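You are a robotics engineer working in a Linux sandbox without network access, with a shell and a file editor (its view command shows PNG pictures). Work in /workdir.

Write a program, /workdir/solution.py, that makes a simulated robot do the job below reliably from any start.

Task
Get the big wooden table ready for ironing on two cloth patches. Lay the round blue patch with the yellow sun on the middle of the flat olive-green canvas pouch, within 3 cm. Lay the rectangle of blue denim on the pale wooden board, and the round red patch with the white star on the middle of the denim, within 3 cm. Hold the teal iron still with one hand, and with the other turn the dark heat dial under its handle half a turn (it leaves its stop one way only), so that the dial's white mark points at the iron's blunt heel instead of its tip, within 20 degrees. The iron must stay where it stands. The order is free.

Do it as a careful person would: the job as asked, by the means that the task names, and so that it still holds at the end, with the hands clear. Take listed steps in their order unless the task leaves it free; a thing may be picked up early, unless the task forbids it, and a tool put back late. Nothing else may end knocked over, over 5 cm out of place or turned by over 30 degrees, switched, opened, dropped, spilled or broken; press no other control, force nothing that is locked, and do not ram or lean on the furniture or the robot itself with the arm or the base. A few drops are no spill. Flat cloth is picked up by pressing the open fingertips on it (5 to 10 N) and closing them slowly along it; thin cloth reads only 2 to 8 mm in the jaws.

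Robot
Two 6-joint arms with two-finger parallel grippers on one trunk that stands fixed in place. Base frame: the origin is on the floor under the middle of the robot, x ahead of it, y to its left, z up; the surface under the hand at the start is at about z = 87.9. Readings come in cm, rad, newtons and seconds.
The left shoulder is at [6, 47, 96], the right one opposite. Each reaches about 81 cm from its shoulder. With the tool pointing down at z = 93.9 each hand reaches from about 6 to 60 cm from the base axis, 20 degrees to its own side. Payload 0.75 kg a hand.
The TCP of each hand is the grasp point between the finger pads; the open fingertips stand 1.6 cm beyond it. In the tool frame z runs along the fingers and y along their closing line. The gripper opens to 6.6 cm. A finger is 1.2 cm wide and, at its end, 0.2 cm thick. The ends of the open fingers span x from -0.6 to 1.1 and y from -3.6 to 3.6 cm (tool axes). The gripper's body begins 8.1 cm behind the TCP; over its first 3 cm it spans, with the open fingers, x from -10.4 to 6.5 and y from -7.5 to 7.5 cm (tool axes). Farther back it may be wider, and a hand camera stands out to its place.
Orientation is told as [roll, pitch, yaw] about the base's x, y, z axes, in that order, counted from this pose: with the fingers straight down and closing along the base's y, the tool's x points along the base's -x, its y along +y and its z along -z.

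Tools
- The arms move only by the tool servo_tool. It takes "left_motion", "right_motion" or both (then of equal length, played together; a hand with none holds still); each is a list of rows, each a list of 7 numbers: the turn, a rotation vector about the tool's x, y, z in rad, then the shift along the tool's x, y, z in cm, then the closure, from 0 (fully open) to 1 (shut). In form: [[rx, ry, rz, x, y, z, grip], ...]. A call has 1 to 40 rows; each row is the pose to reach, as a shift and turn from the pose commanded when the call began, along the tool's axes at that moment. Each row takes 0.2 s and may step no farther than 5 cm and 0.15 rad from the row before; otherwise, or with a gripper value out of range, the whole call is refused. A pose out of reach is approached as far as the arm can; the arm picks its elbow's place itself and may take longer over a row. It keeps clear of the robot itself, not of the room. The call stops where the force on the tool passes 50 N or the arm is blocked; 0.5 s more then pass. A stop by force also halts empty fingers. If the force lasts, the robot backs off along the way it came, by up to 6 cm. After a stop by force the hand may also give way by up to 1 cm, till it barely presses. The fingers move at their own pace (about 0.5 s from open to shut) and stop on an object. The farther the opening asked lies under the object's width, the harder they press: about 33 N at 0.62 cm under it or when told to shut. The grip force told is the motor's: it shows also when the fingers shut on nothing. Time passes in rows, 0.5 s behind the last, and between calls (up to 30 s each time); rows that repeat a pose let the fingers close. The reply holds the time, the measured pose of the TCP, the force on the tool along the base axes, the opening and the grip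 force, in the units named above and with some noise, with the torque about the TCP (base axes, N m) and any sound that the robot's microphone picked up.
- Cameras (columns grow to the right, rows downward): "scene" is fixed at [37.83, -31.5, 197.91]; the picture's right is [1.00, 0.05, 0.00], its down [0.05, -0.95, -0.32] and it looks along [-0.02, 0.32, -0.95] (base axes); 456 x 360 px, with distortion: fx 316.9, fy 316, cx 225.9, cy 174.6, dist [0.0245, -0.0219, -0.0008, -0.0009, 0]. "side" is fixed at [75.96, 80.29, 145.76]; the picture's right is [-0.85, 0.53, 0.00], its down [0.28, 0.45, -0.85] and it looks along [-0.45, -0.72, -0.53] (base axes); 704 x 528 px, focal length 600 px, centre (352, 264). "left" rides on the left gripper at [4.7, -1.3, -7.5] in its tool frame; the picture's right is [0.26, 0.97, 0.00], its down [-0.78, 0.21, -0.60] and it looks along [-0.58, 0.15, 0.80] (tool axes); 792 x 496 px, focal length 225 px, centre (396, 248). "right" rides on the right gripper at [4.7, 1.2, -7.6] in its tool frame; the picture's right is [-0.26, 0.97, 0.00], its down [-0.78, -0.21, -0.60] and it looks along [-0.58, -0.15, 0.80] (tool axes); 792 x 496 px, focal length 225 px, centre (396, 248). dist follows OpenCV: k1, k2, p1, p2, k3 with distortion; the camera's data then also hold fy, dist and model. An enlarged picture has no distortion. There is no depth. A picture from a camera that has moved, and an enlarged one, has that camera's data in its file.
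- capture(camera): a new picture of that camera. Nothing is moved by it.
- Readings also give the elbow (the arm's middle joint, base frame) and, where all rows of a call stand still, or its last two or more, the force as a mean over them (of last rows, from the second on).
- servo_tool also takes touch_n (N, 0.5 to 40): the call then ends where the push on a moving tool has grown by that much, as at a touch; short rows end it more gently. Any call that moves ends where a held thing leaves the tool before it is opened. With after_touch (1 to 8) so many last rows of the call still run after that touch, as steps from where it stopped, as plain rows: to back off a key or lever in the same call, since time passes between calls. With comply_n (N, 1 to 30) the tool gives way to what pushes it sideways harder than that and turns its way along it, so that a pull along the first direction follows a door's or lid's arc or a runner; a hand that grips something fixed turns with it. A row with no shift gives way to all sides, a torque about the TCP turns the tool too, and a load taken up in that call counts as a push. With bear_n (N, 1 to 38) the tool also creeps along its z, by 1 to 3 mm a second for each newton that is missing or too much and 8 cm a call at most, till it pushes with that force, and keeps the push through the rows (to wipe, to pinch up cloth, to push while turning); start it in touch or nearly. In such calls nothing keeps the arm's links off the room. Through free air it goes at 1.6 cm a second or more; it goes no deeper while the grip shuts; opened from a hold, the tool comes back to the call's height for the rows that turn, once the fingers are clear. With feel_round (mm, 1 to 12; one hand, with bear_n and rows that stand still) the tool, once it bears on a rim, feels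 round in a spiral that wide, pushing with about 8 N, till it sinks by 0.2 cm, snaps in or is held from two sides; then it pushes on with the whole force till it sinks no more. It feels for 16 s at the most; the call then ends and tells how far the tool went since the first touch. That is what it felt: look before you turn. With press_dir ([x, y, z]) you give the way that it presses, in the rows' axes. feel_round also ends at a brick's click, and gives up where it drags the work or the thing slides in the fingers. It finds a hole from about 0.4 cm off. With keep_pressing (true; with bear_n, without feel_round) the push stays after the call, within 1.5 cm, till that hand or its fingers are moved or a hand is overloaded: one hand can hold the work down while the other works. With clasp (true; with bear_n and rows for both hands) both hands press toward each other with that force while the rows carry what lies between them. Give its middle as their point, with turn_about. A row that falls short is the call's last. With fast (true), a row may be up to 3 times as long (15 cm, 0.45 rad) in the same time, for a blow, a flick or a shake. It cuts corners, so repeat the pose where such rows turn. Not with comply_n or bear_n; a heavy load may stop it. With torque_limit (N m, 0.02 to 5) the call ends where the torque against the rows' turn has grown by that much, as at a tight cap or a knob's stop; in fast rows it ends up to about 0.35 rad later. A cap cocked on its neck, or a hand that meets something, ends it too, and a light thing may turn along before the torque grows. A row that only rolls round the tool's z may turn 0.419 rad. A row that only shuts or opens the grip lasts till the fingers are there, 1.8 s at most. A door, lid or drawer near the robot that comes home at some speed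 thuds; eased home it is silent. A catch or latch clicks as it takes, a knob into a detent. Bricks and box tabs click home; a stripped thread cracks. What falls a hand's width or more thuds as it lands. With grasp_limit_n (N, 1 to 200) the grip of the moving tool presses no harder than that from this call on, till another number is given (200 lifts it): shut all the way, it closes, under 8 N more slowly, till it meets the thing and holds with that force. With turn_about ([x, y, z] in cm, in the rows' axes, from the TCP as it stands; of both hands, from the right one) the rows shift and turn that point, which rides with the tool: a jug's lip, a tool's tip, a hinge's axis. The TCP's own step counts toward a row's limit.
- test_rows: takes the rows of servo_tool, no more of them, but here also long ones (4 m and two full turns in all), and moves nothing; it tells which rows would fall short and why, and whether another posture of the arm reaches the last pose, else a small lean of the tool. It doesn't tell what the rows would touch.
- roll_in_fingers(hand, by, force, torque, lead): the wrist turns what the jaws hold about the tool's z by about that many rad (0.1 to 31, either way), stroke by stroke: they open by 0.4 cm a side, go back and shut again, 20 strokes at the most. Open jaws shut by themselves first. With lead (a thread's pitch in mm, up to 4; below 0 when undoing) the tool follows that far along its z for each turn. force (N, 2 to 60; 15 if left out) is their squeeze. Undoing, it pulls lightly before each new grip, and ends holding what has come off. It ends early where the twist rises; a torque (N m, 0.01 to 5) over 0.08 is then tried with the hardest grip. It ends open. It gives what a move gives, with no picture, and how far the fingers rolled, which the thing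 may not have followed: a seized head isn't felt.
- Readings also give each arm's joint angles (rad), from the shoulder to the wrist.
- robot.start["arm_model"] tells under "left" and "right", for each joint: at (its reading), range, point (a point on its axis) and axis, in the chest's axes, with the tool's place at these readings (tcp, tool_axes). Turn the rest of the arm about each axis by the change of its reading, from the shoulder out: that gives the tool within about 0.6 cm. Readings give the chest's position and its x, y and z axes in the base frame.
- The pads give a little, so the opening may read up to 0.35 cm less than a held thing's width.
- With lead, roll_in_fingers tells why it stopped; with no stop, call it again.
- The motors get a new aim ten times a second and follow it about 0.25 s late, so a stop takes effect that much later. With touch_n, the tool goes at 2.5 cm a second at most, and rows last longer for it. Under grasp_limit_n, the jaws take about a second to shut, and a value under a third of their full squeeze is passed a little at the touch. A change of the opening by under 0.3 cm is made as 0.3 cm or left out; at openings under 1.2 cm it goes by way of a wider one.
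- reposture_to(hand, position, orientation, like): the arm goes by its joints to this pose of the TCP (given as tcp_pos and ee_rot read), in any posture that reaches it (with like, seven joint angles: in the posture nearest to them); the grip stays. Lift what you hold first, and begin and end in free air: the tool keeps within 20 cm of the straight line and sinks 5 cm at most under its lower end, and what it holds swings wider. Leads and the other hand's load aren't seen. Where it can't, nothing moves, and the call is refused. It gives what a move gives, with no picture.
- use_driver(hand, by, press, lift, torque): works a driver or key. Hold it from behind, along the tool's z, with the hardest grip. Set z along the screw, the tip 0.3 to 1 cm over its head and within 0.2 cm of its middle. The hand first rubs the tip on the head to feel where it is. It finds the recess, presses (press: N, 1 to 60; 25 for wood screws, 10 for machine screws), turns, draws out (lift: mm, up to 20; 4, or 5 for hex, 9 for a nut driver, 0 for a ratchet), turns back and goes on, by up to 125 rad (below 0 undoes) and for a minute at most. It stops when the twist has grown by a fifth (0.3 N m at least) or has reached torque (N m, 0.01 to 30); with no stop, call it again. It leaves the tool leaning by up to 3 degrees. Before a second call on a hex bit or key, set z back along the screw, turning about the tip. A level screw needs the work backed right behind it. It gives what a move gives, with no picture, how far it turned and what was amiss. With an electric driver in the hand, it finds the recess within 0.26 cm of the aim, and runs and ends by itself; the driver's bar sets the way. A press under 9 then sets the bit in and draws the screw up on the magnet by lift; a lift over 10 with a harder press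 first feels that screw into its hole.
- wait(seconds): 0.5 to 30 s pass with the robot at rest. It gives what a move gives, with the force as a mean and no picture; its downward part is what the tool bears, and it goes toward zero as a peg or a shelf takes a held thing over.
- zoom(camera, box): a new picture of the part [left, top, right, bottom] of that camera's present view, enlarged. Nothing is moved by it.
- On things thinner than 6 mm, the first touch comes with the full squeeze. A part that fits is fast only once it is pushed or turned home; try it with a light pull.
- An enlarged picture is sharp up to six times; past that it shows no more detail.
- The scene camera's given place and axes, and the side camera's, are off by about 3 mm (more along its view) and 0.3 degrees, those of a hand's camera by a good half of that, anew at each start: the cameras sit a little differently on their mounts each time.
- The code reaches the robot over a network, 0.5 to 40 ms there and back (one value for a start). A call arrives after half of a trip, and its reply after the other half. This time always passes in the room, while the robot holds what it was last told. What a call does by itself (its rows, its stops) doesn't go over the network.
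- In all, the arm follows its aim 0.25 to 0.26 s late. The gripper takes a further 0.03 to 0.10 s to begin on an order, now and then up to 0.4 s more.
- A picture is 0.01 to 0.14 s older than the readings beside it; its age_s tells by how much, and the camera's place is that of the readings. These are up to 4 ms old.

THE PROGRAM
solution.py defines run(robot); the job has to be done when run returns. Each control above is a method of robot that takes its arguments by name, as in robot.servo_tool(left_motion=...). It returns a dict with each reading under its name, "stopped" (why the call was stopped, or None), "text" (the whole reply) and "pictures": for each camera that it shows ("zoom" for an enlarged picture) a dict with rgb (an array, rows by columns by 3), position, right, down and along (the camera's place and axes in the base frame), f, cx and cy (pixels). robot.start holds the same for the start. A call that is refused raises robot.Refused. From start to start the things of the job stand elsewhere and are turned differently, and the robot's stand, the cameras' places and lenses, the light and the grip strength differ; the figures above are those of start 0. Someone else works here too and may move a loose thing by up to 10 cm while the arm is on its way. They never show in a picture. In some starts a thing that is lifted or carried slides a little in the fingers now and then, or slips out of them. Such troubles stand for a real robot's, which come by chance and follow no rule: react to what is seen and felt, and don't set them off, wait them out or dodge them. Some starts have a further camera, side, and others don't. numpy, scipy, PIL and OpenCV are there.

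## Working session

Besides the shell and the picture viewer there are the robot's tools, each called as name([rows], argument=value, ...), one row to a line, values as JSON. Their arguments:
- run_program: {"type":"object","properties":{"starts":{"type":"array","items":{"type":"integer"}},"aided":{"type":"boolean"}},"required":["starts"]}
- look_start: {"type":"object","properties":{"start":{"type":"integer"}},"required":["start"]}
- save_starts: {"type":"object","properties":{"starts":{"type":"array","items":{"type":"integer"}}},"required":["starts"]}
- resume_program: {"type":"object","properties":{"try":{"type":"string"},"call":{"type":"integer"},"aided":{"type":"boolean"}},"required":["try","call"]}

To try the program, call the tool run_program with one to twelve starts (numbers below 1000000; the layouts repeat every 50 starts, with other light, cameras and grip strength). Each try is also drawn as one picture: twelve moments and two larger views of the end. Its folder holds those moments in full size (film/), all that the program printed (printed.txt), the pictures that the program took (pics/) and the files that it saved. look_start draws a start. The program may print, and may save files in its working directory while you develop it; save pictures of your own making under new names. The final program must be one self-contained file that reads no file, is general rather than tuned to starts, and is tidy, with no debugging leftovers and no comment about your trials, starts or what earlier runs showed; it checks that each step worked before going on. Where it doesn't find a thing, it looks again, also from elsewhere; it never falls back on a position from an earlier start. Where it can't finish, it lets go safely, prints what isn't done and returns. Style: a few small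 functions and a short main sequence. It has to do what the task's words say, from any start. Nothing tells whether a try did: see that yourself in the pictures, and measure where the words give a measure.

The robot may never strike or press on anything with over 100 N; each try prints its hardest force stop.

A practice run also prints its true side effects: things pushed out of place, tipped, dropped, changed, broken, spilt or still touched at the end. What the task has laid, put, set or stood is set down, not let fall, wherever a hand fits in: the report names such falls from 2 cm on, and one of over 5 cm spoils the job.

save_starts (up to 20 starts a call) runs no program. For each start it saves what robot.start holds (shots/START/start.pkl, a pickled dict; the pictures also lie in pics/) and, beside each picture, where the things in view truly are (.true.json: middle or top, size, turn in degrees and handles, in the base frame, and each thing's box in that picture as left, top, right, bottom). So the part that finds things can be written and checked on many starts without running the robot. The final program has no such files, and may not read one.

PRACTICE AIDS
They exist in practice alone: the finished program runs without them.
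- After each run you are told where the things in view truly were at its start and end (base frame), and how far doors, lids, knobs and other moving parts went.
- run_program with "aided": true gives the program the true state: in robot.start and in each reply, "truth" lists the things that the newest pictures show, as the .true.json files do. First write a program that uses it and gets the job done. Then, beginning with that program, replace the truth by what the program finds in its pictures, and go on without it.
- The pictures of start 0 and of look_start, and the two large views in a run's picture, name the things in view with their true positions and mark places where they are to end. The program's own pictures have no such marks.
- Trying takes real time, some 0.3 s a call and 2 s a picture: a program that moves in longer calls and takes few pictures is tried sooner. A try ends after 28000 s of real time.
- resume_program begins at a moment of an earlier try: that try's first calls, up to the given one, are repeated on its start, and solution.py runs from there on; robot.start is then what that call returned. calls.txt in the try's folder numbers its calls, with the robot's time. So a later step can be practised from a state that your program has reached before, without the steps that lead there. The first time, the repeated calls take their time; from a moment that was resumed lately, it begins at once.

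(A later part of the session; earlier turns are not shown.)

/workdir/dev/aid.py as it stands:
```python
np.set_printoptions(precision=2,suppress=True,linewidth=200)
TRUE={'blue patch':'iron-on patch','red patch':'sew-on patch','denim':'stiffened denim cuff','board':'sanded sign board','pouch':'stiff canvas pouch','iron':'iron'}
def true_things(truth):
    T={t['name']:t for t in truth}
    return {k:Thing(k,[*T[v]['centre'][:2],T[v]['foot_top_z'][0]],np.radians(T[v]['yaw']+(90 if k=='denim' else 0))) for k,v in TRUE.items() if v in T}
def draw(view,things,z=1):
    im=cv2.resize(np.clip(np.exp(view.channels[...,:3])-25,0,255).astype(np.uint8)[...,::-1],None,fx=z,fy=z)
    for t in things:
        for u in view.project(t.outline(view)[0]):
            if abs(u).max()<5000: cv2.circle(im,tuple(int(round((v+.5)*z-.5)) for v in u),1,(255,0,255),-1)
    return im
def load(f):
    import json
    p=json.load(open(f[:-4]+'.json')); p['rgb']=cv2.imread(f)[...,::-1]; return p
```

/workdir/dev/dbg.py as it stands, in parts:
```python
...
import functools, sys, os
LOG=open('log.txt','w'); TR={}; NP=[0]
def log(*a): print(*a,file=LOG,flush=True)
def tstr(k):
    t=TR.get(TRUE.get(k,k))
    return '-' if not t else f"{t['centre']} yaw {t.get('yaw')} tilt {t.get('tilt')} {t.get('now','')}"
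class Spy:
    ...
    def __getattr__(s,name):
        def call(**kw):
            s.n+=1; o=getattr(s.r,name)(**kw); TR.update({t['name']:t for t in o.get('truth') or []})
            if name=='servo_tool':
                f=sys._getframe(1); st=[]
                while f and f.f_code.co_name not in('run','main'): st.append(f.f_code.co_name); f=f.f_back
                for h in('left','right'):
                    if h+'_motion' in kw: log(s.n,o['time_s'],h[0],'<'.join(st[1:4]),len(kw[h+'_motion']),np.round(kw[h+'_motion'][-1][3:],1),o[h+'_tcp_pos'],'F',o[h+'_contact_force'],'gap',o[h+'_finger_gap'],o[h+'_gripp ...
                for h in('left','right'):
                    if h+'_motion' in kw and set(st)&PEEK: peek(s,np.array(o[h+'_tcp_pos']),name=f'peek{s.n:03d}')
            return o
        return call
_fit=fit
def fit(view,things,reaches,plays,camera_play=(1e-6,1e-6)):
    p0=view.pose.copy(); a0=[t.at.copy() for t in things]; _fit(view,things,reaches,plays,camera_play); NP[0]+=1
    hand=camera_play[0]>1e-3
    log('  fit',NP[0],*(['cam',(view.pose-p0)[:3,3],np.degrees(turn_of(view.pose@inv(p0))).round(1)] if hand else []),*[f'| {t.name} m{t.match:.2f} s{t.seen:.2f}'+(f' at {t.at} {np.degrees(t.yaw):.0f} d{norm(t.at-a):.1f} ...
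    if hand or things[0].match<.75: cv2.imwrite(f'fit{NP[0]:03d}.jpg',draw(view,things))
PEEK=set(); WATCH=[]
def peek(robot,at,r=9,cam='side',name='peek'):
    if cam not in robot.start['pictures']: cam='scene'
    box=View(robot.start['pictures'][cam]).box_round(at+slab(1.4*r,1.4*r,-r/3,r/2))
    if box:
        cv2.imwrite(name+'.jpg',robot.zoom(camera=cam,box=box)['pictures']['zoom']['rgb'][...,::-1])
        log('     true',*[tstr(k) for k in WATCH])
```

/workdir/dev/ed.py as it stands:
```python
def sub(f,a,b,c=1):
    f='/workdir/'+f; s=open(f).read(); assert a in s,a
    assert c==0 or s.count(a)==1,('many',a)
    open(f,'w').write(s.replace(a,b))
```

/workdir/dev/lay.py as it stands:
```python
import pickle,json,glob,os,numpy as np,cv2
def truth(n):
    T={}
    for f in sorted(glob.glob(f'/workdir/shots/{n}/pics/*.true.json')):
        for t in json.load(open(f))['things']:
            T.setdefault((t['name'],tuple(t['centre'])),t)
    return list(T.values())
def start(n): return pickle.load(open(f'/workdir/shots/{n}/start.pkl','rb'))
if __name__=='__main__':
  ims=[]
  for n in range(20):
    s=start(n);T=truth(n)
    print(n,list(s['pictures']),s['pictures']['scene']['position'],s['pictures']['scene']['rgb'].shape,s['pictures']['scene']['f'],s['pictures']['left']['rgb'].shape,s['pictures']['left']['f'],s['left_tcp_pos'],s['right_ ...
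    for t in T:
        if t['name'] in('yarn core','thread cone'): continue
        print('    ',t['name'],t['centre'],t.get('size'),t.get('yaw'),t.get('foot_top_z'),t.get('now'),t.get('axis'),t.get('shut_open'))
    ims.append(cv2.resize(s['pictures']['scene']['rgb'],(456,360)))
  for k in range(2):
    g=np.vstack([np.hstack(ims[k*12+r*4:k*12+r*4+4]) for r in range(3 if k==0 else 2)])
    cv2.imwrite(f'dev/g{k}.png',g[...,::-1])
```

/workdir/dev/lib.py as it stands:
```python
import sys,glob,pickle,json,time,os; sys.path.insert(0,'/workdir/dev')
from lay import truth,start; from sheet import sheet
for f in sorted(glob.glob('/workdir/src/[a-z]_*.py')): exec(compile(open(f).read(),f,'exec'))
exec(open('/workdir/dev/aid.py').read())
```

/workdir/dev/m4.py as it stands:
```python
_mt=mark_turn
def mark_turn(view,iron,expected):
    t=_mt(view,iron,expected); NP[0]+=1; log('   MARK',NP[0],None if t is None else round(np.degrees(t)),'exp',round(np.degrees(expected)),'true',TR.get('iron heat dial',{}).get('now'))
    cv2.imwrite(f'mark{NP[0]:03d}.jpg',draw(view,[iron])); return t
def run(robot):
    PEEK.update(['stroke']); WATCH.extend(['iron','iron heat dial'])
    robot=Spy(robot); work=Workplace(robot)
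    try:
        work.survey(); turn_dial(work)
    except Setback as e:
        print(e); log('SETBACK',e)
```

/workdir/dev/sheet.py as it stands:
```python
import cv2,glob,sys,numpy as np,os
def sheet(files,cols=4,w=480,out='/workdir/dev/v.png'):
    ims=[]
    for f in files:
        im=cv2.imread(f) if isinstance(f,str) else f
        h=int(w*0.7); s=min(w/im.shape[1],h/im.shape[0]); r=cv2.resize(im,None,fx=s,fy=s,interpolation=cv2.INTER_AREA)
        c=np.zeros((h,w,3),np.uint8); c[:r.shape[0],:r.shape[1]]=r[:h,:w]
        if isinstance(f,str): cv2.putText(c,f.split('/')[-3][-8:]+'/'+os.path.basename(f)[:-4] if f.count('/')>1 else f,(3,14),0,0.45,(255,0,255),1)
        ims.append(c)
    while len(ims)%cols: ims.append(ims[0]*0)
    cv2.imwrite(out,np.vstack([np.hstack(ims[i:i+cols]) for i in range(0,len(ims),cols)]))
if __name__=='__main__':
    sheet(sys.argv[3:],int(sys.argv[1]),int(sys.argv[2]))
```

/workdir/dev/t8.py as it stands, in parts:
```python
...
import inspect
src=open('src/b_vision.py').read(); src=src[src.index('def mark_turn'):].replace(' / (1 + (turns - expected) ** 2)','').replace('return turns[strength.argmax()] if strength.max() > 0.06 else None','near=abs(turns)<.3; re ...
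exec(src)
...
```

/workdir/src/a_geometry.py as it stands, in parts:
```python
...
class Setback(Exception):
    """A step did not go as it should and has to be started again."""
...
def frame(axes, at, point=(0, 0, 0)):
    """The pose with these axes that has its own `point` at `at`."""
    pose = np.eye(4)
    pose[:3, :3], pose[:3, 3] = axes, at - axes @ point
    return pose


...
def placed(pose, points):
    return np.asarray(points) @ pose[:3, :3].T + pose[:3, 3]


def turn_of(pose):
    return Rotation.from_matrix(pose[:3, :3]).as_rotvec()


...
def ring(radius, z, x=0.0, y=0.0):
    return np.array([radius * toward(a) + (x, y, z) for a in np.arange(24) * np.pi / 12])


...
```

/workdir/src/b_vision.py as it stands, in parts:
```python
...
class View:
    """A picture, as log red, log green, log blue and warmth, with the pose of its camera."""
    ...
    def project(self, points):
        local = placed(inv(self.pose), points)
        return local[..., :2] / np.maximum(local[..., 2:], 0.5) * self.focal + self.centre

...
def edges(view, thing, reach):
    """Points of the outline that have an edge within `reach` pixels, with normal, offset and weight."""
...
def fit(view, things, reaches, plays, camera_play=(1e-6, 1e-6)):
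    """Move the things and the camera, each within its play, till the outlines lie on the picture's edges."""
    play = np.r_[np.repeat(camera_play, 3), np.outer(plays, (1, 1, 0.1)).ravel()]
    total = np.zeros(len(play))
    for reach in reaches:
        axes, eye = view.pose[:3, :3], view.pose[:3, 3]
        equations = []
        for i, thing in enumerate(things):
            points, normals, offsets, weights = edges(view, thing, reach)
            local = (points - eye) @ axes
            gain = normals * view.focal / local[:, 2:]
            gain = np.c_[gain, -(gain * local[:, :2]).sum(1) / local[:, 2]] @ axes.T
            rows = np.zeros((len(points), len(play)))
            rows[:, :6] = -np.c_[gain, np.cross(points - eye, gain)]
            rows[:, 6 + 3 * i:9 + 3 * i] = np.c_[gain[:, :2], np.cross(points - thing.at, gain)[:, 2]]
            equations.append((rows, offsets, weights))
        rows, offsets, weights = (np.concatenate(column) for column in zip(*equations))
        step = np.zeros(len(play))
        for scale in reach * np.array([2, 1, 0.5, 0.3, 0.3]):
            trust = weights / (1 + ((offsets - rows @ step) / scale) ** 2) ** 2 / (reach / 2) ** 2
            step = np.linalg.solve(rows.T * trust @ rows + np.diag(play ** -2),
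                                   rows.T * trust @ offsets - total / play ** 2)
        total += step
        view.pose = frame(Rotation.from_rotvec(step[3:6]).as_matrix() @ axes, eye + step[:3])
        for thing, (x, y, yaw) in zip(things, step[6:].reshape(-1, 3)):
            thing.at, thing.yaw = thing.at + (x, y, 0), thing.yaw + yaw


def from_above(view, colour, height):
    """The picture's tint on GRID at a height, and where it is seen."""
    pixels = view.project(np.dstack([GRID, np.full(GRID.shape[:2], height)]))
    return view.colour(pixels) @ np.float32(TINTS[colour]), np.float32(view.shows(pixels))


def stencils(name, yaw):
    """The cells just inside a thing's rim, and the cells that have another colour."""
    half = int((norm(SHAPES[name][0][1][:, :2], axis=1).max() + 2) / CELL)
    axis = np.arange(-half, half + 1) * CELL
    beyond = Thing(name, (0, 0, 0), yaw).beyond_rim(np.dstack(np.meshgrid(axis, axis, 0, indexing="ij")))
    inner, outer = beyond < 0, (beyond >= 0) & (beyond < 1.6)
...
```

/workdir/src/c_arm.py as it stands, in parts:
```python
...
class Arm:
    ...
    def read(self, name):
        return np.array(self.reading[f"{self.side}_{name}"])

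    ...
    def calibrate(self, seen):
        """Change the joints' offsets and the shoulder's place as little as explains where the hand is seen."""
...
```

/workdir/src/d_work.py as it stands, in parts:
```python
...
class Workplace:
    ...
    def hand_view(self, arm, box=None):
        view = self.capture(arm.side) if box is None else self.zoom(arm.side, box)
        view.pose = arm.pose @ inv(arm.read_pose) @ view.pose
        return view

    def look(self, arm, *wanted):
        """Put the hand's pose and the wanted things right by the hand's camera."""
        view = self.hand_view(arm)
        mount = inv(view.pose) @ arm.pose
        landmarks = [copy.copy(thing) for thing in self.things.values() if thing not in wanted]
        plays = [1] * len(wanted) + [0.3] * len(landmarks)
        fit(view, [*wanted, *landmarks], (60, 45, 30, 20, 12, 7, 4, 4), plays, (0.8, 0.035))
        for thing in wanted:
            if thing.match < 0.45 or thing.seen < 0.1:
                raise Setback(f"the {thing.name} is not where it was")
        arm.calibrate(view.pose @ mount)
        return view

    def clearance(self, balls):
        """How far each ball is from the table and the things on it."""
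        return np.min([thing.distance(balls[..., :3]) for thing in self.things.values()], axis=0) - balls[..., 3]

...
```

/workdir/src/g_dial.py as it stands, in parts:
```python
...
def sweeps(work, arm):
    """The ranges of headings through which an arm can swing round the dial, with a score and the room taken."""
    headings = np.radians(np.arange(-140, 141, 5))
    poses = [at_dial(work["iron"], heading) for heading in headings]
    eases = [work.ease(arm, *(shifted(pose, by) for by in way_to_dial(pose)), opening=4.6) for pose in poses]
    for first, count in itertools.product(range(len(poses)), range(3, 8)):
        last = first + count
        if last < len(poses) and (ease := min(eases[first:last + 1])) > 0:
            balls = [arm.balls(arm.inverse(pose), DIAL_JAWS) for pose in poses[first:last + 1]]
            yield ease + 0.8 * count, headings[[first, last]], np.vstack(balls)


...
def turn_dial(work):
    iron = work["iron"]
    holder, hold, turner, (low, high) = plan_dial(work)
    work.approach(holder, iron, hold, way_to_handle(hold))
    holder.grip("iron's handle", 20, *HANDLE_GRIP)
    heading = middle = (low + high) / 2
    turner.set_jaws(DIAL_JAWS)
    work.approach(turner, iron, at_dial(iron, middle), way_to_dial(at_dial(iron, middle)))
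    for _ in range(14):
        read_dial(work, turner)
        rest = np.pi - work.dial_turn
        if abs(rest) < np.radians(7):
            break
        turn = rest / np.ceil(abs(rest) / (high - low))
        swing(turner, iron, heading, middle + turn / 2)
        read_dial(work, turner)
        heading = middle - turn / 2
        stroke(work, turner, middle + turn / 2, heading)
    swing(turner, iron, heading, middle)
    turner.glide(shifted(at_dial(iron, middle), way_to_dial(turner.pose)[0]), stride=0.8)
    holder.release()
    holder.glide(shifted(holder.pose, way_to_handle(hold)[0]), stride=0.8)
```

```bash
cd /workdir && W=150 dev/lg 022_start10 | cut -c1-150;  W=150 dev/lg 022_start16 | tail -5; python3 dev/sheet.py 3 560 $(ls runs/022_start10/fit*.jpg | tail -2) $(ls runs/022_start16/fit*.jpg | tail -1) $(ls runs/022_start10/mark*.jpg | tail -1) $(ls runs/022_start10/peek*.jpg | sed -n '5p;6p')
```

```text
11 32.7 r travel 40 [ 3.6 39.9 7.5 0. ] [48.4,-34.72,108.08] F [-18.1,-0.9,-6.3] gap 6.6 0.1 
12 38.8 r travel 28 [15.4 6.3 22.3 0. ] [44.43,-8.11,100.74] F [-21.0,-11.3,-2.7] gap 6.6 0.0 
 fit 9 cam [ 0.72 0.09 -0.38] [-0.3 -0.2 0.3] | iron m0.70 s0.66 at [42.04 4.37 88. ] 80 d0.5 true [41.1,4.1,96.3] yaw 82.0 | table m0.41 s0.44 | boar
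14 40.7 r follow 6 [ 1.4 -0.7 3.9 0. ] [42.23,-4.6,98.73] F [18.6,9.9,-0.6] gap 6.6 0.1 
15 41.8 r follow 3 [ 1.1 -0.5 -0.6 0. ] [41.93,-4.59,99.45] F [22.1,11.6,-1.0] gap 6.6 0.1 
16 42.7 r follow 2 [ 0.5 -0.1 -0.4 0. ] [41.9,-4.62,100.07] F [22.5,13.1,-2.0] gap 6.6 0.0 
 fit 10 cam [-0.19 -0.1 -0.29] [0.9 0.7 1.7] | iron m0.68 s0.73 at [41.26 4.32 88. ] 82 d0.8 true [41.1,4.1,96.3] yaw 82.0 | table m0.61 s0.51 | pouch
18 44.3 r follow 5 [ 0.1 -0.2 3.9 0. ] [40.13,-1.78,99.59] F [6.9,2.8,0.3] gap 6.6 0.1 
19 45.4 r follow 3 [-1.1 0.1 0.8 0. ] [40.09,-1.67,99.26] F [5.9,2.5,3.8] gap 6.6 0.1 
20 46.3 r follow 2 [-0.7 0.1 0.4 0. ] [40.01,-1.71,98.59] F [-5.3,-3.9,3.7] gap 6.6 0.1 
21 48.4 r follow 1 [-0. 0. 0. 1.] [40.0,-1.73,98.38] F [-12.5,-10.4,0.3] gap 3.31 18.4 
22 49.3 l follow 1 [0. 0. 0. 0.2] [22.05,64.44,115.38] F [8.7,7.7,10.7] gap 5.3 0.0 
23 58.3 l travel 40 [ -2.8 -25.5 5.7 0.2] [42.25,48.9,110.72] F [1.9,-1.1,7.2] gap 5.3 0.0 
24 65.8 l travel 35 [-30.2 -23.2 -21.6 0.2] [33.45,7.93,97.94] F [-1.0,1.2,4.0] gap 5.3 0.1 
 fit 11 cam [-0.09 -0.49 -0.36] [ 1.8 -1.7 -2.5] | iron m0.70 s0.72 at [41.48 4.31 88. ] 80 d0.2 true [41.1,3.9,96.3] yaw 80.0 | table m0.73 s0.41 | p
26 67.4 l follow 5 [ 1.4 -0.2 3.4 0.2] [36.79,7.66,97.78] F [-6.3,12.8,1.2] gap 5.3 0.1 
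27 68.3 l follow 2 [0.3 0.3 0.2 0.2] [37.16,7.18,98.06] F [-6.3,13.4,1.8] gap 5.3 0.0 
28 69.2 l follow 2 [-0.1 -0.1 -0.1 0.2] [37.2,7.01,98.22] F [0.5,-1.4,3.4] gap 5.3 0.2 
 fit 12 cam [-0.11 0.07 -0.06] [-0.1 -0.2 0.2] | iron m0.72 s0.68 at [41.42 4.42 88. ] 81 d0.1 true [41.1,3.9,96.3] yaw 80.0 | table m0.91 s0.35 | pou
30 70.9 l follow 5 [ 0.8 -0.3 3.2 0.2] [40.35,6.86,97.5] F [-7.3,12.6,1.7] gap 5.3 0.0 
31 71.8 l follow 2 [0.3 0.2 0.1 0.2] [40.5,6.59,97.62] F [-5.4,13.9,0.6] gap 5.3 0.2 
 fit 13 cam [-0.06 -0.34 0.02] [ 0.1 -0.1 -0.1] | iron m0.56 s0.58 at [41.34 4.09 88. ] 80 d0.3 true [41.1,3.9,96.3] yaw 80.0 | table m0.74 s0.35 | po
 MARK 14 0 exp 0 true 0.0
34 74.2 l follow 8 [-0.2 0.4 -0. 0.2] [40.44,6.12,97.46] F [-4.3,16.9,1.2] gap 5.3 0.0 
 fit 15 cam [-0.03 -0.17 -0.06] [ 0.2 -0. -0.1] | iron m0.59 s0.60 at [41.41 4.03 88. ] 80 d0.1 true [41.1,3.9,96.3] yaw 80.0 | table m0.88 s0.16 | po
 MARK 16 0 exp 0 true 0.0
37 75.6 l follow 2 [-0.1 -0.2 -0.1 0.2] [40.32,6.02,97.55] F [1.5,-0.6,3.1] gap 5.3 0.0 
 true [41.1,3.9,96.3] yaw 80.0 [41.3,5.4,96.6] yaw None tilt None 0.0
39 76.5 l follow 2 [-0.1 -0.4 0.2 0.2] [40.39,6.34,97.2] F [2.0,-8.2,3.1] gap 5.3 0.1 
 true [41.1,3.9,96.3] yaw 80.0 [41.3,5.4,96.6] yaw None tilt None 0.0
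41 77.5 l follow 2 [ 0.2 0. -0.1 0.2] [40.41,6.36,97.12] F [3.5,-9.7,0.9] gap 5.3 0.0 
 true [41.1,3.9,96.3] yaw 80.0 [41.3,5.4,96.6] yaw None tilt None 0.0
43 80.0 l follow 10 [-0. -0. 0. 0.2] [40.42,6.33,96.86] F [1.2,-4.5,8.1] gap 5.3 0.0 
 true [41.1,3.9,96.3] yaw 80.0 [41.3,5.4,96.6] yaw None tilt None 0.0
45 81.7 l follow 1 [0. 0. 0. 1.] [40.43,6.31,96.86] F [-2.3,3.5,6.9] gap 4.03 16.0 
 true [41.1,3.9,96.3] yaw 80.0 [41.3,5.4,96.6] yaw None tilt None 0.0
47 84.8 l follow 13 [ 0.6 -0.6 0.3 1. ] [40.86,6.9,97.13] F [-4.1,-1.4,8.3] gap 4.03 16.4 
 true [41.1,3.9,96.3] yaw 80.0 [41.3,5.4,96.6] yaw None tilt None 29.7
49 85.8 l follow 1 [-0. -0. -0. 0.2] [40.92,6.85,97.11] F [2.5,-0.9,6.7] gap 5.33 0.0 
 true [41.1,3.9,96.3] yaw 80.0 [41.3,5.4,96.6] yaw None tilt None 29.7
51 86.7 l follow 2 [ 0.9 0. -0.4 0.2] [40.9,7.21,97.11] F [-1.7,2.2,-0.9] gap 5.33 0.1 
 true [41.1,3.9,96.3] yaw 80.0 [41.3,5.4,96.6] yaw None tilt None 29.7
53 88.0 l follow 3 [ 1. 0.3 -0.3 0.2] [40.79,7.11,97.15] F [-3.3,3.9,-4.4] gap 5.33 0.0 
 true [41.1,3.9,96.3] yaw 80.0 [41.3,5.4,96.6] yaw None tilt None 29.7
55 88.9 l follow 2 [ 0.8 0.1 -0.2 0.2] [40.73,6.89,97.29] F [-0.8,-1.2,-7.1] gap 5.33 0.1 
 true [41.1,3.9,96.3] yaw 80.0 [41.3,5.4,96.6] yaw None tilt None 29.7
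 fit 17 cam [-0.14 0.49 -0.24] [-0.5 -0.3 0.4] | iron m0.30 s0.44 at [42.64 3.41 88. ] 84 d1.4 true [41.1,3.9,96.3] yaw 80.0 | table m0.97 s0.59 | pou
SETBACK the iron is not where it was
19 50.2 r follow 1 [0. 0. 0. 0.2] [22.07,-64.51,115.3] F [6.2,-7.8,9.7] gap 5.3 0.0 
20 59.1 r travel 40 [ 8.4 43.4 10.9 0.2] [47.75,-28.95,104.39] F [-13.8,-1.8,-0.9] gap 5.3 0.1 
21 64.3 r travel 23 [ 7.9 0.9 19.1 0.2] [44.64,-9.49,98.1] F [-7.1,-4.5,3.4] gap 5.3 0.0 
 fit 11 cam [ 0.52 -0.44 -1.39] [ 2.7 1.1 -1.5] | iron m0.22 s0.73 at [43.22 -1.42 88. ] 186 d1.6 true [44.1,-1.3,96.5] yaw -163.0 | table m0.48 s0.60
SETBACK the iron is not where it was
```

View /workdir/dev/v.png

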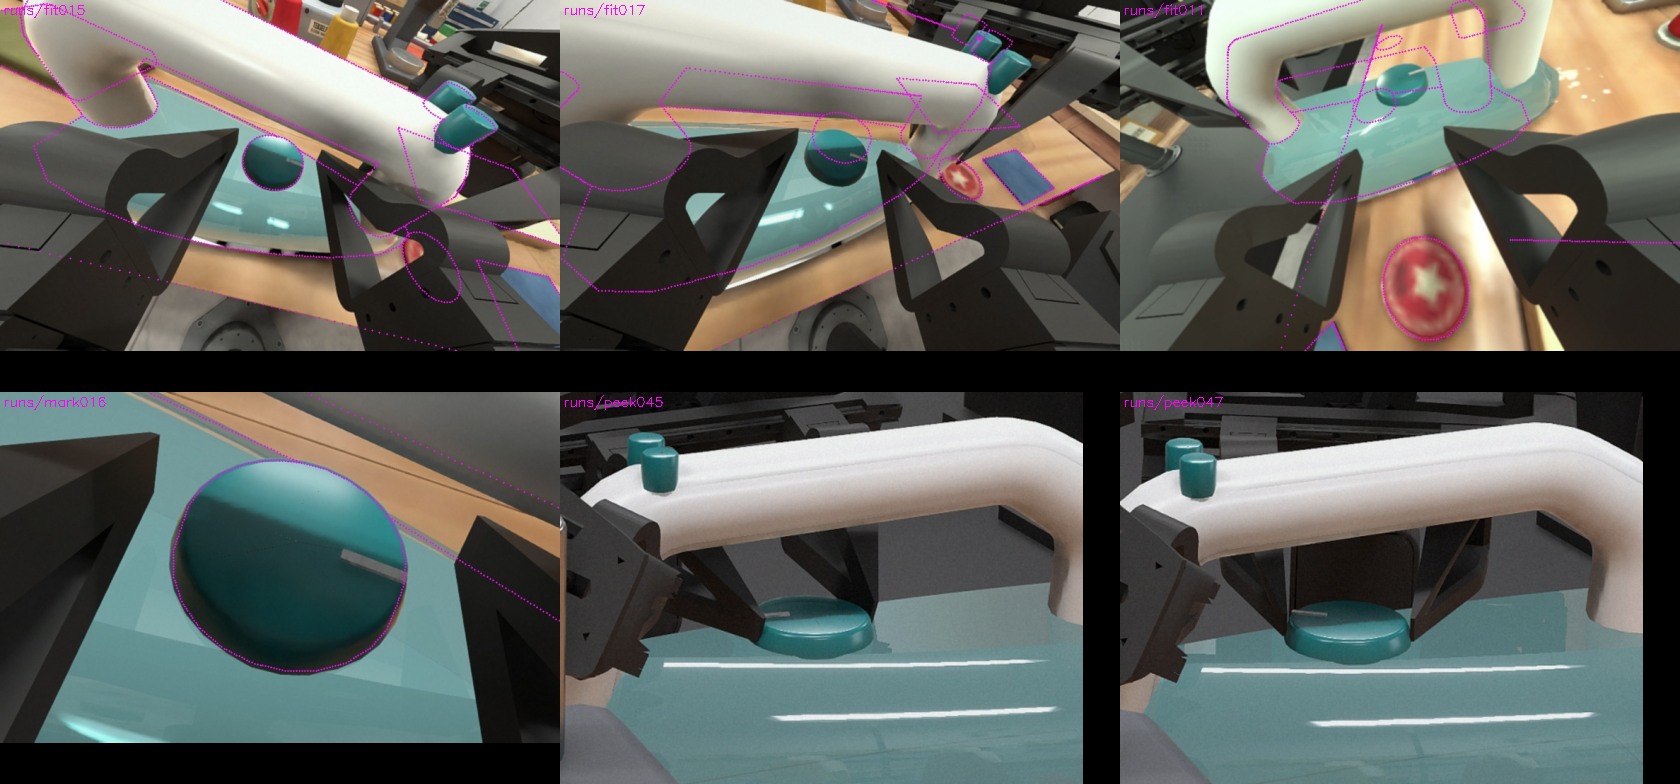

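```bash
cd /workdir && python3 - <<'E'
import sys; sys.path.insert(0,'dev')
from ed import sub
sub('src/b_vision.py','''            thing.at, thing.yaw = thing.at + (x, y, 0), thing.yaw + yaw

''','''            thing.at, thing.yaw = thing.at + (x, y, 0), thing.yaw + yaw
    return trust.sum()


def fit_hand_view(view, things, plays):
    """The camera's pose and copies of the things, from the best of a wide, a middling and a narrow fit."""
    fits = []
    for skipped in (0, 2, 4):
        camera, *copies = map(copy.copy, (view, *things))
        support = fit(camera, copies, (60, 45, 30, 20, 12, 7, 4, 4)[skipped:], plays, (0.8, 0.035))
        fits.append((support, camera.pose, copies))
    return max(fits, key=lambda found: found[0])[1:]

''')
sub('src/b_vision.py','''till the outlines lie on the picture's edges."""''','''till the outlines lie on the picture's edges.

    Returns how much of the outlines has found an edge.
    """''')
s=open('src/d_work.py').read()
a=s.index('    def look(self'); b=s.index('    def clearance')
s=s[:a]+'''    def look(self, arm, thing):
        """Put the hand's pose and a thing's place right by the hand's camera; the other things are landmarks."""
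        view = self.hand_view(arm)
        mount = inv(view.pose) @ arm.pose
        landmarks = [other for other in self.things.values() if other is not thing]
        view.pose, (found, *_) = fit_hand_view(view, [thing, *landmarks], [1] + [0.3] * len(landmarks))
        if found.match < 0.42 or found.seen < 0.1:
            raise Setback(f"the {thing.name} is not where it was")
        thing.at, thing.yaw = found.at, found.yaw
        arm.calibrate(view.pose @ mount)
        return view

'''+s[b:]
open('src/d_work.py','w').write(s)
s=open('dev/dbg.py').read()
a=s.index('_fit=fit'); b=s.index('PEEK=set()')
s=s[:a]+'''_fit=fit
def fit(view,things,reaches,plays,camera_play=(1e-6,1e-6)):
    r=_fit(view,things,reaches,plays,camera_play)
    if camera_play[0]<1e-3:
        NP[0]+=1; t=things[0]; log('  fit',NP[0],f'| {t.name} m{t.match:.2f} s{t.seen:.2f} at {t.at} {np.degrees(t.yaw):.0f} true {tstr(t.name)}')
        if t.match<.75: cv2.imwrite(f'fit{NP[0]:03d}.jpg',draw(view,things))
    return r
_fhv=fit_hand_view
def fit_hand_view(view,things,plays):
    p,T=_fhv(view,things,plays); NP[0]+=1; t=T[0]
    log('  look',NP[0],(p-view.pose)[:3,3].round(1),np.degrees(turn_of(p@inv(view.pose))).round(1),f'{t.name} m{t.match:.2f} s{t.seen:.2f} at {t.at[:2].round(1)} {np.degrees(t.yaw):.0f} d{norm(t.at-things[0].at):.1f} true {tstr(t.name)}',*[f'|{u.name[:3]} {u.match:.1f} {u.seen:.1f}' for u in T[1:] if u.seen>.1])
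    v=copy.copy(view); v.pose=p; cv2.imwrite(f'fit{NP[0]:03d}.jpg',draw(v,T))
    import pickle; pickle.dump((CALL[0],view.pose,[(u.name,u.at,u.yaw) for u in things],plays,p,TR),open(f'look{NP[0]:03d}.pkl','wb'))
    return p,T
'''+s[b:]
s=s.replace("TR={}; NP=[0]","TR={}; NP=[0]; CALL=[0]").replace("s.n+=1; o=","s.n+=1; CALL[0]=s.n; o=")
open('dev/dbg.py','w').write(s)
f='src/g_dial.py'
sub(f,'np.radians(np.arange(-140, 141, 5))','np.radians(np.arange(-120, 121, 2.5))')
sub(f,'range(3, 8)','range(4, 15, 2)')
sub(f,'poses[first:last + 1]','poses[first:last + 1:count // 2]')
sub(f,'ease + 0.8 * count','ease + 0.4 * count')
sub(f,'range(14)','range(24)')
sub('dev/m4.py',"PEEK.update(['stroke']); ",'')
E
dev/mk m4; ls runs/022_start10/pics | head -5
```

```text
1048 solution.py
000_left.json
000_left.png
000_right.json
000_right.png
000_scene.json
```

run_program(starts=[16,10,19], aided=true)

```text
start 16: the program ran to its end; ended at 203 s after 135 calls; force stops 0; side effects: cuff on the floor; sanded board was pushed out of place; picture: runs/023_start16/film.png
truly, at the start (base frame, cm): iron-on patch middle [36.3, 37.1, 89.1], turned -103.0 degrees; stiff canvas pouch middle [58.9, 36.6, 89.9], turned 90.0 degrees; stiffened denim cuff middle [38.6, -25.9, 89.1], turned -133.0 degrees; sanded sign board middle [58.5, -24.3, 89.9], turned -90.0 degrees; sew-on patch middle [44.5, -15.4, 89.1], turned -90.0 degrees; iron middle [44.3, -1.1, 96.5], turned -165.0 degrees; iron heat dial middle [42.8, -1.6, 96.8], turned to 0.0 degrees (shut 0.0, open 270.0)
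truly, at the end (base frame, cm): iron-on patch middle [36.3, 37.1, 89.1], turned -103.0 degrees; stiff canvas pouch middle [58.9, 36.6, 89.9], turned 90.0 degrees; stiffened denim cuff middle [24.3, -22.6, 1.1], turned 129.0 degrees; sanded sign board middle [46.3, -29.0, 89.9], turned -49.0 degrees; sew-on patch middle [35.9, -16.6, 89.1], turned -114.0 degrees; iron middle [43.7, 0.8, 96.5], turned -153.0 degrees; iron heat dial middle [42.4, 0.1, 96.8], turned to 179.7 degrees (shut 0.0, open 270.0); brass tag middle [71.0, -11.0, 89.4], turned -88.0 degrees; brass tag middle [71.1, -16.2, 89.4], turned -86.0 degrees; thread cone middle [73.4, 2.8, 94.7], turned 27.0 degrees; brass tag middle [71.1, -21.4, 89.4], turned -93.0 degrees; brass tag tray middle [73.5, -16.2, 89.7], turned -90.0 degrees; brass tag middle [75.8, -11.0, 89.4], turned -88.0 degrees; brass tag middle [75.9, -16.2, 89.4], turned -89.0 degrees; thread cone middle [73.3, 11.8, 94.7], turned 114.0 degrees; brass tag middle [75.9, -21.4, 89.4], turned -89.0 degrees
truly, parts that move: iron heat dial turns from 0 (shut) to 270 (open) degrees: 0 at the start, 0 to 179.7 on the way, 179.7 at the end

start 10: the program ran to its end; ended at 187 s after 126 calls; force stops 0; side effects: none; picture: runs/023_start10/film.png
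truly, at the start (base frame, cm): iron-on patch middle [40.7, 34.1, 88.9], turned -121.0 degrees; stiff canvas pouch middle [57.4, 33.7, 89.7], turned -105.0 degrees; stiffened denim cuff middle [34.4, -28.1, 88.9], turned 176.0 degrees; sanded sign board middle [50.4, -27.2, 89.7], turned -96.0 degrees; sew-on patch middle [37.8, -15.0, 88.9], turned 7.0 degrees; iron middle [41.1, 4.1, 96.3], turned 82.0 degrees; iron heat dial middle [41.4, 5.6, 96.6], turned to 0.0 degrees (shut 0.0, open 270.0); yarn core middle [61.9, -50.7, 91.2], turned -96.0 degrees; yarn core middle [62.6, -44.7, 91.2], turned -96.0 degrees; thread cone middle [63.1, -57.8, 94.5], turned -147.0 degrees; yarn core middle [63.3, -38.7, 91.2], turned -96.0 degrees
truly, at the end (base frame, cm): iron-on patch middle [40.7, 34.1, 88.9], turned -121.0 degrees; stiff canvas pouch middle [57.4, 33.7, 89.7], turned -105.0 degrees; stiffened denim cuff middle [34.4, -28.1, 88.9], turned 176.0 degrees; sanded sign board middle [50.4, -27.2, 89.7], turned -96.0 degrees; sew-on patch middle [37.8, -15.0, 88.9], turned 7.0 degrees; iron middle [41.3, 3.8, 96.3], turned 81.0 degrees; iron heat dial middle [41.6, 5.2, 96.6], turned to 179.7 degrees (shut 0.0, open 270.0); brass tag middle [64.4, -15.5, 89.2], turned -95.0 degrees; thread cone middle [68.3, -2.1, 94.5], turned 20.0 degrees; brass tag middle [63.8, -20.7, 89.2], turned -93.0 degrees; brass tag tray middle [66.2, -20.9, 89.5], turned -96.0 degrees; brass tag middle [63.3, -25.8, 89.2], turned -100.0 degrees; brass tag middle [69.2, -16.0, 89.2], turned -94.0 degrees; thread cone middle [69.3, 6.9, 94.5], turned 108.0 degrees; brass tag middle [68.6, -21.2, 89.2], turned -95.0 degrees; brass tag middle [68.0, -26.4, 89.2], turned -96.0 degrees
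truly, parts that move: iron heat dial turns from 0 (shut) to 270 (open) degrees: 0 at the start, 0 to 179.7 on the way, 179.7 at the end

start 19: the program ran to its end; ended at 454 s after 394 calls; force stops 0; side effects: none; picture: runs/023_start19/film.png
truly, at the start (base frame, cm): iron-on patch middle [38.9, 47.8, 87.7], turned -143.0 degrees; stiff canvas pouch middle [47.4, 35.2, 88.6], turned -174.0 degrees; stiffened denim cuff middle [36.7, -26.7, 87.7], turned -16.0 degrees; sanded sign board middle [51.1, -21.7, 88.6], turned -91.0 degrees; sew-on patch middle [34.1, -12.3, 87.7], turned 93.0 degrees; iron middle [43.8, 6.5, 95.1], turned -40.0 degrees; iron heat dial middle [44.9, 5.6, 95.5], turned to 0.0 degrees (shut 0.0, open 270.0); yarn core middle [64.9, -43.9, 90.1], turned -91.0 degrees; thread cone middle [66.8, -50.9, 93.3], turned -141.0 degrees; thread cone middle [66.4, 14.1, 93.3], turned 113.0 degrees; yarn core middle [65.0, -37.9, 90.1], turned -91.0 degrees
truly, at the end (base frame, cm): iron-on patch middle [38.9, 47.8, 87.7], turned -143.0 degrees; stiff canvas pouch middle [47.4, 35.2, 88.6], turned -174.0 degrees; stiffened denim cuff middle [36.7, -26.7, 87.7], turned -16.0 degrees; sanded sign board middle [51.1, -21.7, 88.6], turned -91.0 degrees; sew-on patch middle [34.1, -12.3, 87.7], turned 93.0 degrees; iron middle [44.9, 6.2, 95.1], turned -41.0 degrees; iron heat dial middle [46.0, 5.2, 95.5], turned to 159.9 degrees (shut 0.0, open 270.0); brass tag middle [63.8, -8.6, 88.1], turned -89.0 degrees; brass tag middle [63.8, -13.8, 88.1], turned -87.0 degrees; thread cone middle [66.4, 14.1, 93.3], turned 113.0 degrees; thread cone middle [66.3, 5.1, 93.3], turned 26.0 degrees; brass tag tray middle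 [66.2, -13.9, 88.3], turned -91.0 degrees; brass tag middle [68.6, -8.7, 88.1], turned -88.0 degrees; brass tag middle [63.7, -19.0, 88.1], turned -94.0 degrees; brass tag middle [68.6, -13.9, 88.1], turned -89.0 degrees; wound bobbin middle [65.5, 23.5, 88.5], turned -91.0 degrees
truly, parts that move: iron heat dial turns from 0 (shut) to 270 (open) degrees: 0 at the start, 0 to 159.9 on the way, 159.9 at the end; yarn winder crank turns from 0 (shut) to 360 (open) degrees: 0 at the start, 0 to 0 on the way, 0 at the end
```

```bash
cd /workdir && W=170 dev/lg 023_start16 | grep -e look -e MARK -e travel | cut -c1-170; W=170 dev/lg 023_start16 | tail -8
```

```text
11 36.9 l travel 40 [ -3.8 -27.8 7.7 0. ] [44.99,47.95,109.07] F [2.0,-0.4,6.5] gap 6.6 0.1 
12 45.1 l travel 38 [-27.3 -29.6 -32.9 0. ] [27.1,-0.02,100.09] F [1.4,-0.2,5.4] gap 6.6 0.0 
 look 9 [ 0.6 0.9 -0.9] [-2.4 1.5 2. ] iron m0.71 s0.77 at [44.6 -1. ] 196 d0.1 true [44.3,-1.1,96.5] yaw -165.0 |tab 0.7 0.6 |boa 0.7 1.0 |den 1.0 1.0 |red 0.0 1.0
 look 10 [ 0.1 0.4 -0. ] [-0.4 0.4 -0. ] iron m0.70 s0.74 at [44.5 -0.6] 196 d0.4 true [44.3,-1.1,96.5] yaw -165.0 |tab 0.7 0.6 |boa 0.6 1.0 |den 1.0 0.7 |red 0.2 1.0
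20 61.6 r travel 40 [ 7.2 42.8 10.7 0.2] [48.13,-30.17,104.64] F [-15.4,-1.8,-3.2] gap 5.3 0.1 
21 66.9 r travel 24 [ 8.8 2. 20.2 0.2] [44.96,-9.38,98.01] F [-10.8,-6.8,2.7] gap 5.3 0.2 
 look 11 [-0.8 1.2 -1.9] [-3.1 -1.4 2.3] iron m0.76 s0.53 at [44.5 -1.1] 197 d0.5 true [44.2,-1.2,96.5] yaw -164.0 |tab 0.4 0.5 |blu 0.0 0.6 |red 0.7 1.0
 look 12 [ 0. -0.1 -0.1] [0.5 0.2 0.3] iron m0.69 s0.74 at [44.5 -1.2] 197 d0.0 true [44.2,-1.2,96.5] yaw -164.0 |tab 0.2 0.5 |pou 0.3 0.7 |blu 0.0 1.0 |red 0.7 0.6
 look 13 [-0.1 0.1 0. ] [ 0.1 -0.2 0.4] iron m0.74 s0.51 at [44.4 -1.1] 197 d0.1 true [44.2,-1.2,96.5] yaw -164.0 |tab 0.4 0.5 |pou 0.3 0.7 |blu 0.4 1.0 |red 1.0 0.2
 MARK 14 0 exp 0 true 0.0
 look 15 [-0.1 -0.1 0. ] [-0.4 -0.4 -0.3] iron m0.68 s0.53 at [44.3 -1.1] 197 d0.1 true [44.2,-1.2,96.5] yaw -164.0 |tab 0.3 0.5 |pou 0.4 0.6 |blu 0.5 1.0 |red 0.8 0.3
 MARK 16 0 exp 0 true 0.0
 look 17 [ 0.4 0.3 -0. ] [0.9 0.4 0.1] iron m0.65 s0.58 at [44.8 -0.8] 197 d0.6 true [44.4,-1.0,96.5] yaw -163.0 |tab 0.2 0.6 |pou 0.3 1.0 |blu 0.1 1.0 |red 1.0 0.1
 MARK 18 32 exp 30 true 31.0
 look 19 [-0.1 -0.1 -0. ] [-1. -0.4 -0.4] iron m0.71 s0.59 at [44.9 -0.7] 198 d0.2 true [44.6,-0.8,96.5] yaw -163.0 |tab 0.5 0.5 |pou 0.6 0.6 |blu 0.9 1.0 |red 0.8 0.4
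 MARK 20 30 exp 32 true 31.0
 look 21 [ 0.1 0.2 -0. ] [ 0.8 0.3 -0.1] iron m0.67 s0.58 at [44.8 -0.2] 199 d0.5 true [44.5,-0.4,96.5] yaw -161.0 |tab 0.3 0.6 |pou 0.2 0.9 |blu 0.0 1.0 |red 0.0 0.1
 MARK 22 62 exp 60 true 59.5
 look 23 [-0.2 0.2 0. ] [-1.1 -0.5 -0.3] iron m0.71 s0.59 at [44.7 0.4] 200 d0.6 true [44.5,-0.1,96.5] yaw -160.0 tilt 1 |tab 0.5 0.5 |pou 0.8 0.6 |blu 1.0 0.9 |red 0.2 0
 MARK 24 60 exp 62 true 59.5
 look 25 [ 0.2 -0.1 0.1] [ 0.8 0.2 -0.1] iron m0.70 s0.57 at [44.6 0.7] 203 d0.3 true [44.4,0.4,96.5] yaw -157.0 |tab 0.3 0.6 |pou 0.1 0.9 |blu 0.0 1.0
 MARK 26 88 exp 89 true 89.7
 look 27 [-0.2 0.2 -0.1] [-0.9 -0.5 -0.3] iron m0.72 s0.59 at [44.4 0.9] 203 d0.3 true [44.3,0.4,96.6] yaw -157.0 tilt 1 |tab 0.5 0.5 |pou 0.8 0.7 |blu 1.0 0.9 |red 0.0 0
 MARK 28 88 exp 88 true 89.8
 look 29 [-0.4 0.2 -0. ] [ 0.6 0.5 -0.4] iron m0.69 s0.55 at [44. 1.1] 203 d0.5 true [44.3,0.6,96.5] yaw -156.0 |tab 0.3 0.6 |pou 0.1 0.8 |blu 0.0 1.0
 MARK 30 112 exp 111 true 112.9
 look 31 [ 0.3 0. -0.1] [-1.1 -0.6 -0. ] iron m0.70 s0.59 at [44.2 1.3] 204 d0.3 true [44.3,0.5,96.6] yaw -156.0 tilt 1 |tab 0.5 0.5 |pou 0.8 0.6 |blu 0.9 1.0 |red 0.0 0.
 MARK 32 112 exp 112 true 112.9
 look 33 [ 0.2 -0.6 -0.1] [ 1.1 0.9 -0.3] iron m0.74 s0.56 at [44.2 0.9] 204 d0.4 true [44.3,0.7,96.5] yaw -155.0 |tab 0.3 0.5 |pou 0.3 0.9 |blu 0.3 1.0
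 MARK 34 136 exp 135 true 137.8
 look 35 [0. 0.5 0.1] [-1. -1.1 -0.1] iron m0.70 s0.59 at [44.2 1.4] 205 d0.5 true [44.2,0.7,96.6] yaw -155.0 tilt 1 |tab 0.4 0.5 |pou 0.8 0.6 |blu 0.9 1.0 |red 0.0 0.2
 MARK 36 136 exp 136 true 137.8
 look 37 [ 0.2 -0.2 -0.1] [0.8 1. 0.2] iron m0.72 s0.54 at [44.1 1.1] 206 d0.3 true [44.0,0.8,96.5] yaw -154.0 |tab 0.3 0.5 |pou 0.2 0.8 |blu 0.0 1.0
 MARK 38 158 exp 158 true 158.2
 look 39 [-0. 0.2 0. ] [-0.8 -0.6 -0.4] iron m0.69 s0.56 at [44.1 1.4] 206 d0.3 true [44.0,0.8,96.5] yaw -154.0 tilt 1 |tab 0.5 0.5 |pou 0.7 0.4 |blu 0.9 1.0 |red 0.0 0.2
 MARK 40 158 exp 158 true 158.2
 look 41 [ 0.2 -0.3 -0. ] [ 0.6 0.6 -0. ] iron m0.74 s0.53 at [44. 1.] 206 d0.4 true [43.9,0.8,96.5] yaw -153.0 |tab 0.4 0.5 |pou 0.3 0.8 |blu 0.0 1.0
 MARK 42 178 exp 180 true 179.5
128 193.7 r follow 3 [ 1.1 -0.1 -0.2 0.2] [44.17,-1.74,99.74] F [17.4,10.8,-3.9] gap 5.28 0.1 
 look 41 [ 0.2 -0.3 -0. ] [ 0.6 0.6 -0. ] iron m0.74 s0.53 at [44. 1.] 206 d0.4 true [43.9,0.8,96.5] yaw -153.0 |tab 0.4 0.5 |pou 0.3 0.8 |blu 0.0 1.0
 MARK 42 178 exp 180 true 179.5
131 195.8 r follow 6 [0.1 0.1 0.1 0.2] [44.03,-1.96,100.67] F [-21.7,-14.8,-4.9] gap 5.22 0.1 
132 198.4 r follow 10 [-1.9 0.2 -6.4 0.2] [46.94,-7.59,100.73] F [15.8,8.3,-1.2] gap 5.28 0.1 
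133 199.7 l follow 1 [ 0. 0. -0. 1.] [32.98,-4.93,98.52] F [0.2,3.4,0.3] gap 3.6 3.1 
134 200.7 l follow 1 [ 0. 0. -0. 0.] [33.01,-4.98,98.68] F [-0.6,4.5,0.2] gap 6.6 0.1 
135 203.4 l follow 11 [-0. -0. -8. 0.] [26.52,-1.46,100.2] F [4.4,-15.9,-5.1] gap 6.6 0.0 
```

View /workdir/runs/023_start16/film.png

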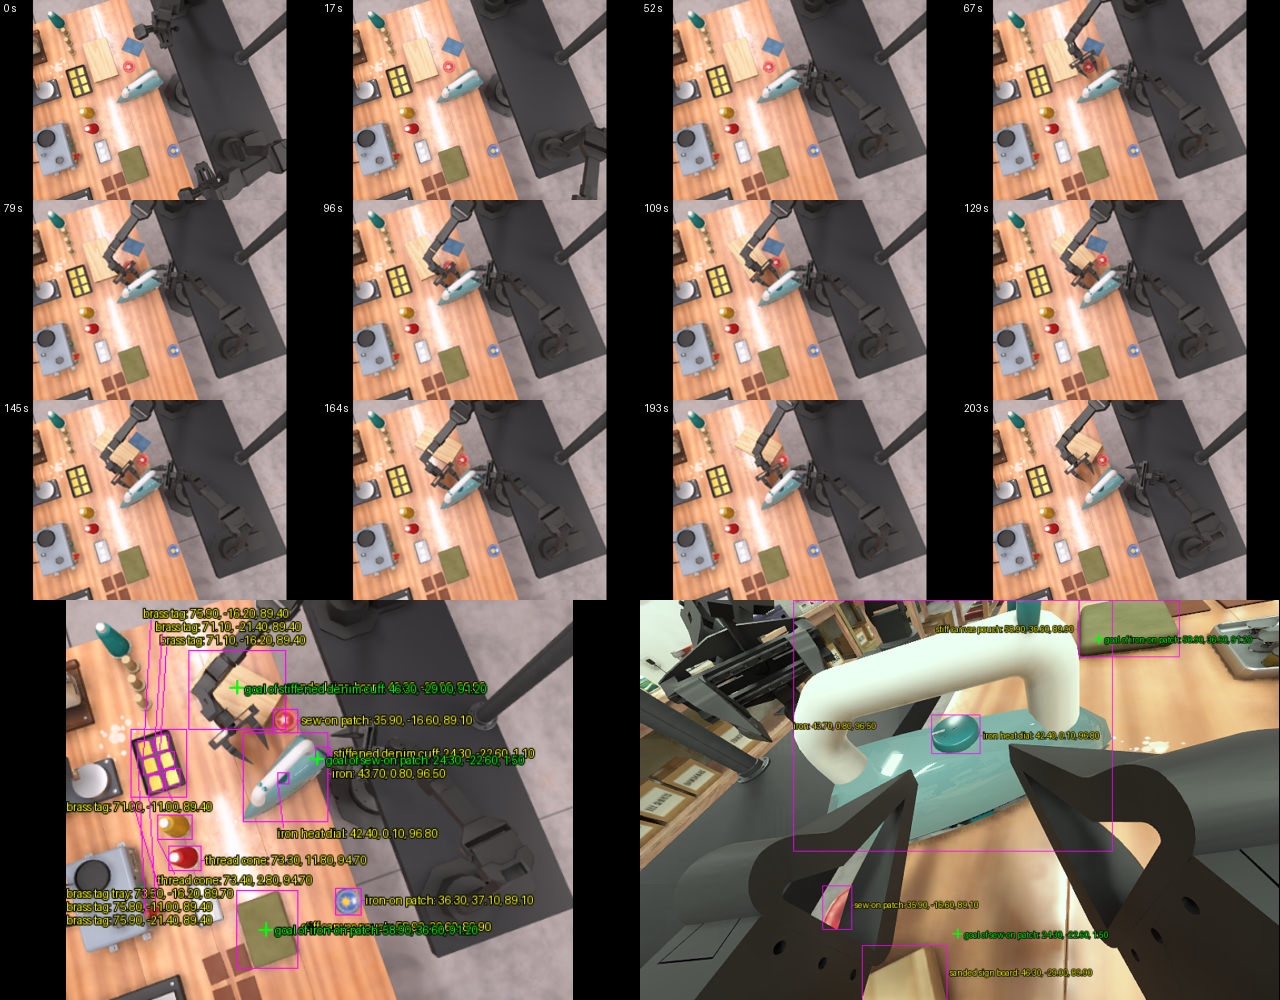

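```bash
cd /workdir && cat > /tmp/a.py <<'E'
import sys; sys.path.insert(0,'/workdir/dev')
from lib import *
D=pickle.load(open('runs/015_start2/d.pkl','rb')); ims=[]
for k,((p,R),pic) in enumerate(D):
    v=View(pic); P=frame(R,p); s=28
    a,z=np.meshgrid(np.arange(-14,10,1/s),np.arange(-25,3,1/s))
    pts=np.dstack([0*a-9,a,z]) if k==0 else np.dstack([a,0*a,z])
    im=cv2.remap(pic['rgb'][...,::-1],np.float32(v.project(placed(P,pts))),None,cv2.INTER_CUBIC); im=np.uint8(255*(im/255)**.55)
    for i in range(24):
        for j in range(28): cv2.circle(im,(i*s,j*s),2,(0,0,255) if (i-14)%5==0 or j%5==0 else (0,255,0),-1)
    ims.append(im)
cv2.imwrite('dev/v.png',np.hstack(ims))
E
python3 /tmp/a.py
```

```text
(no output)
```

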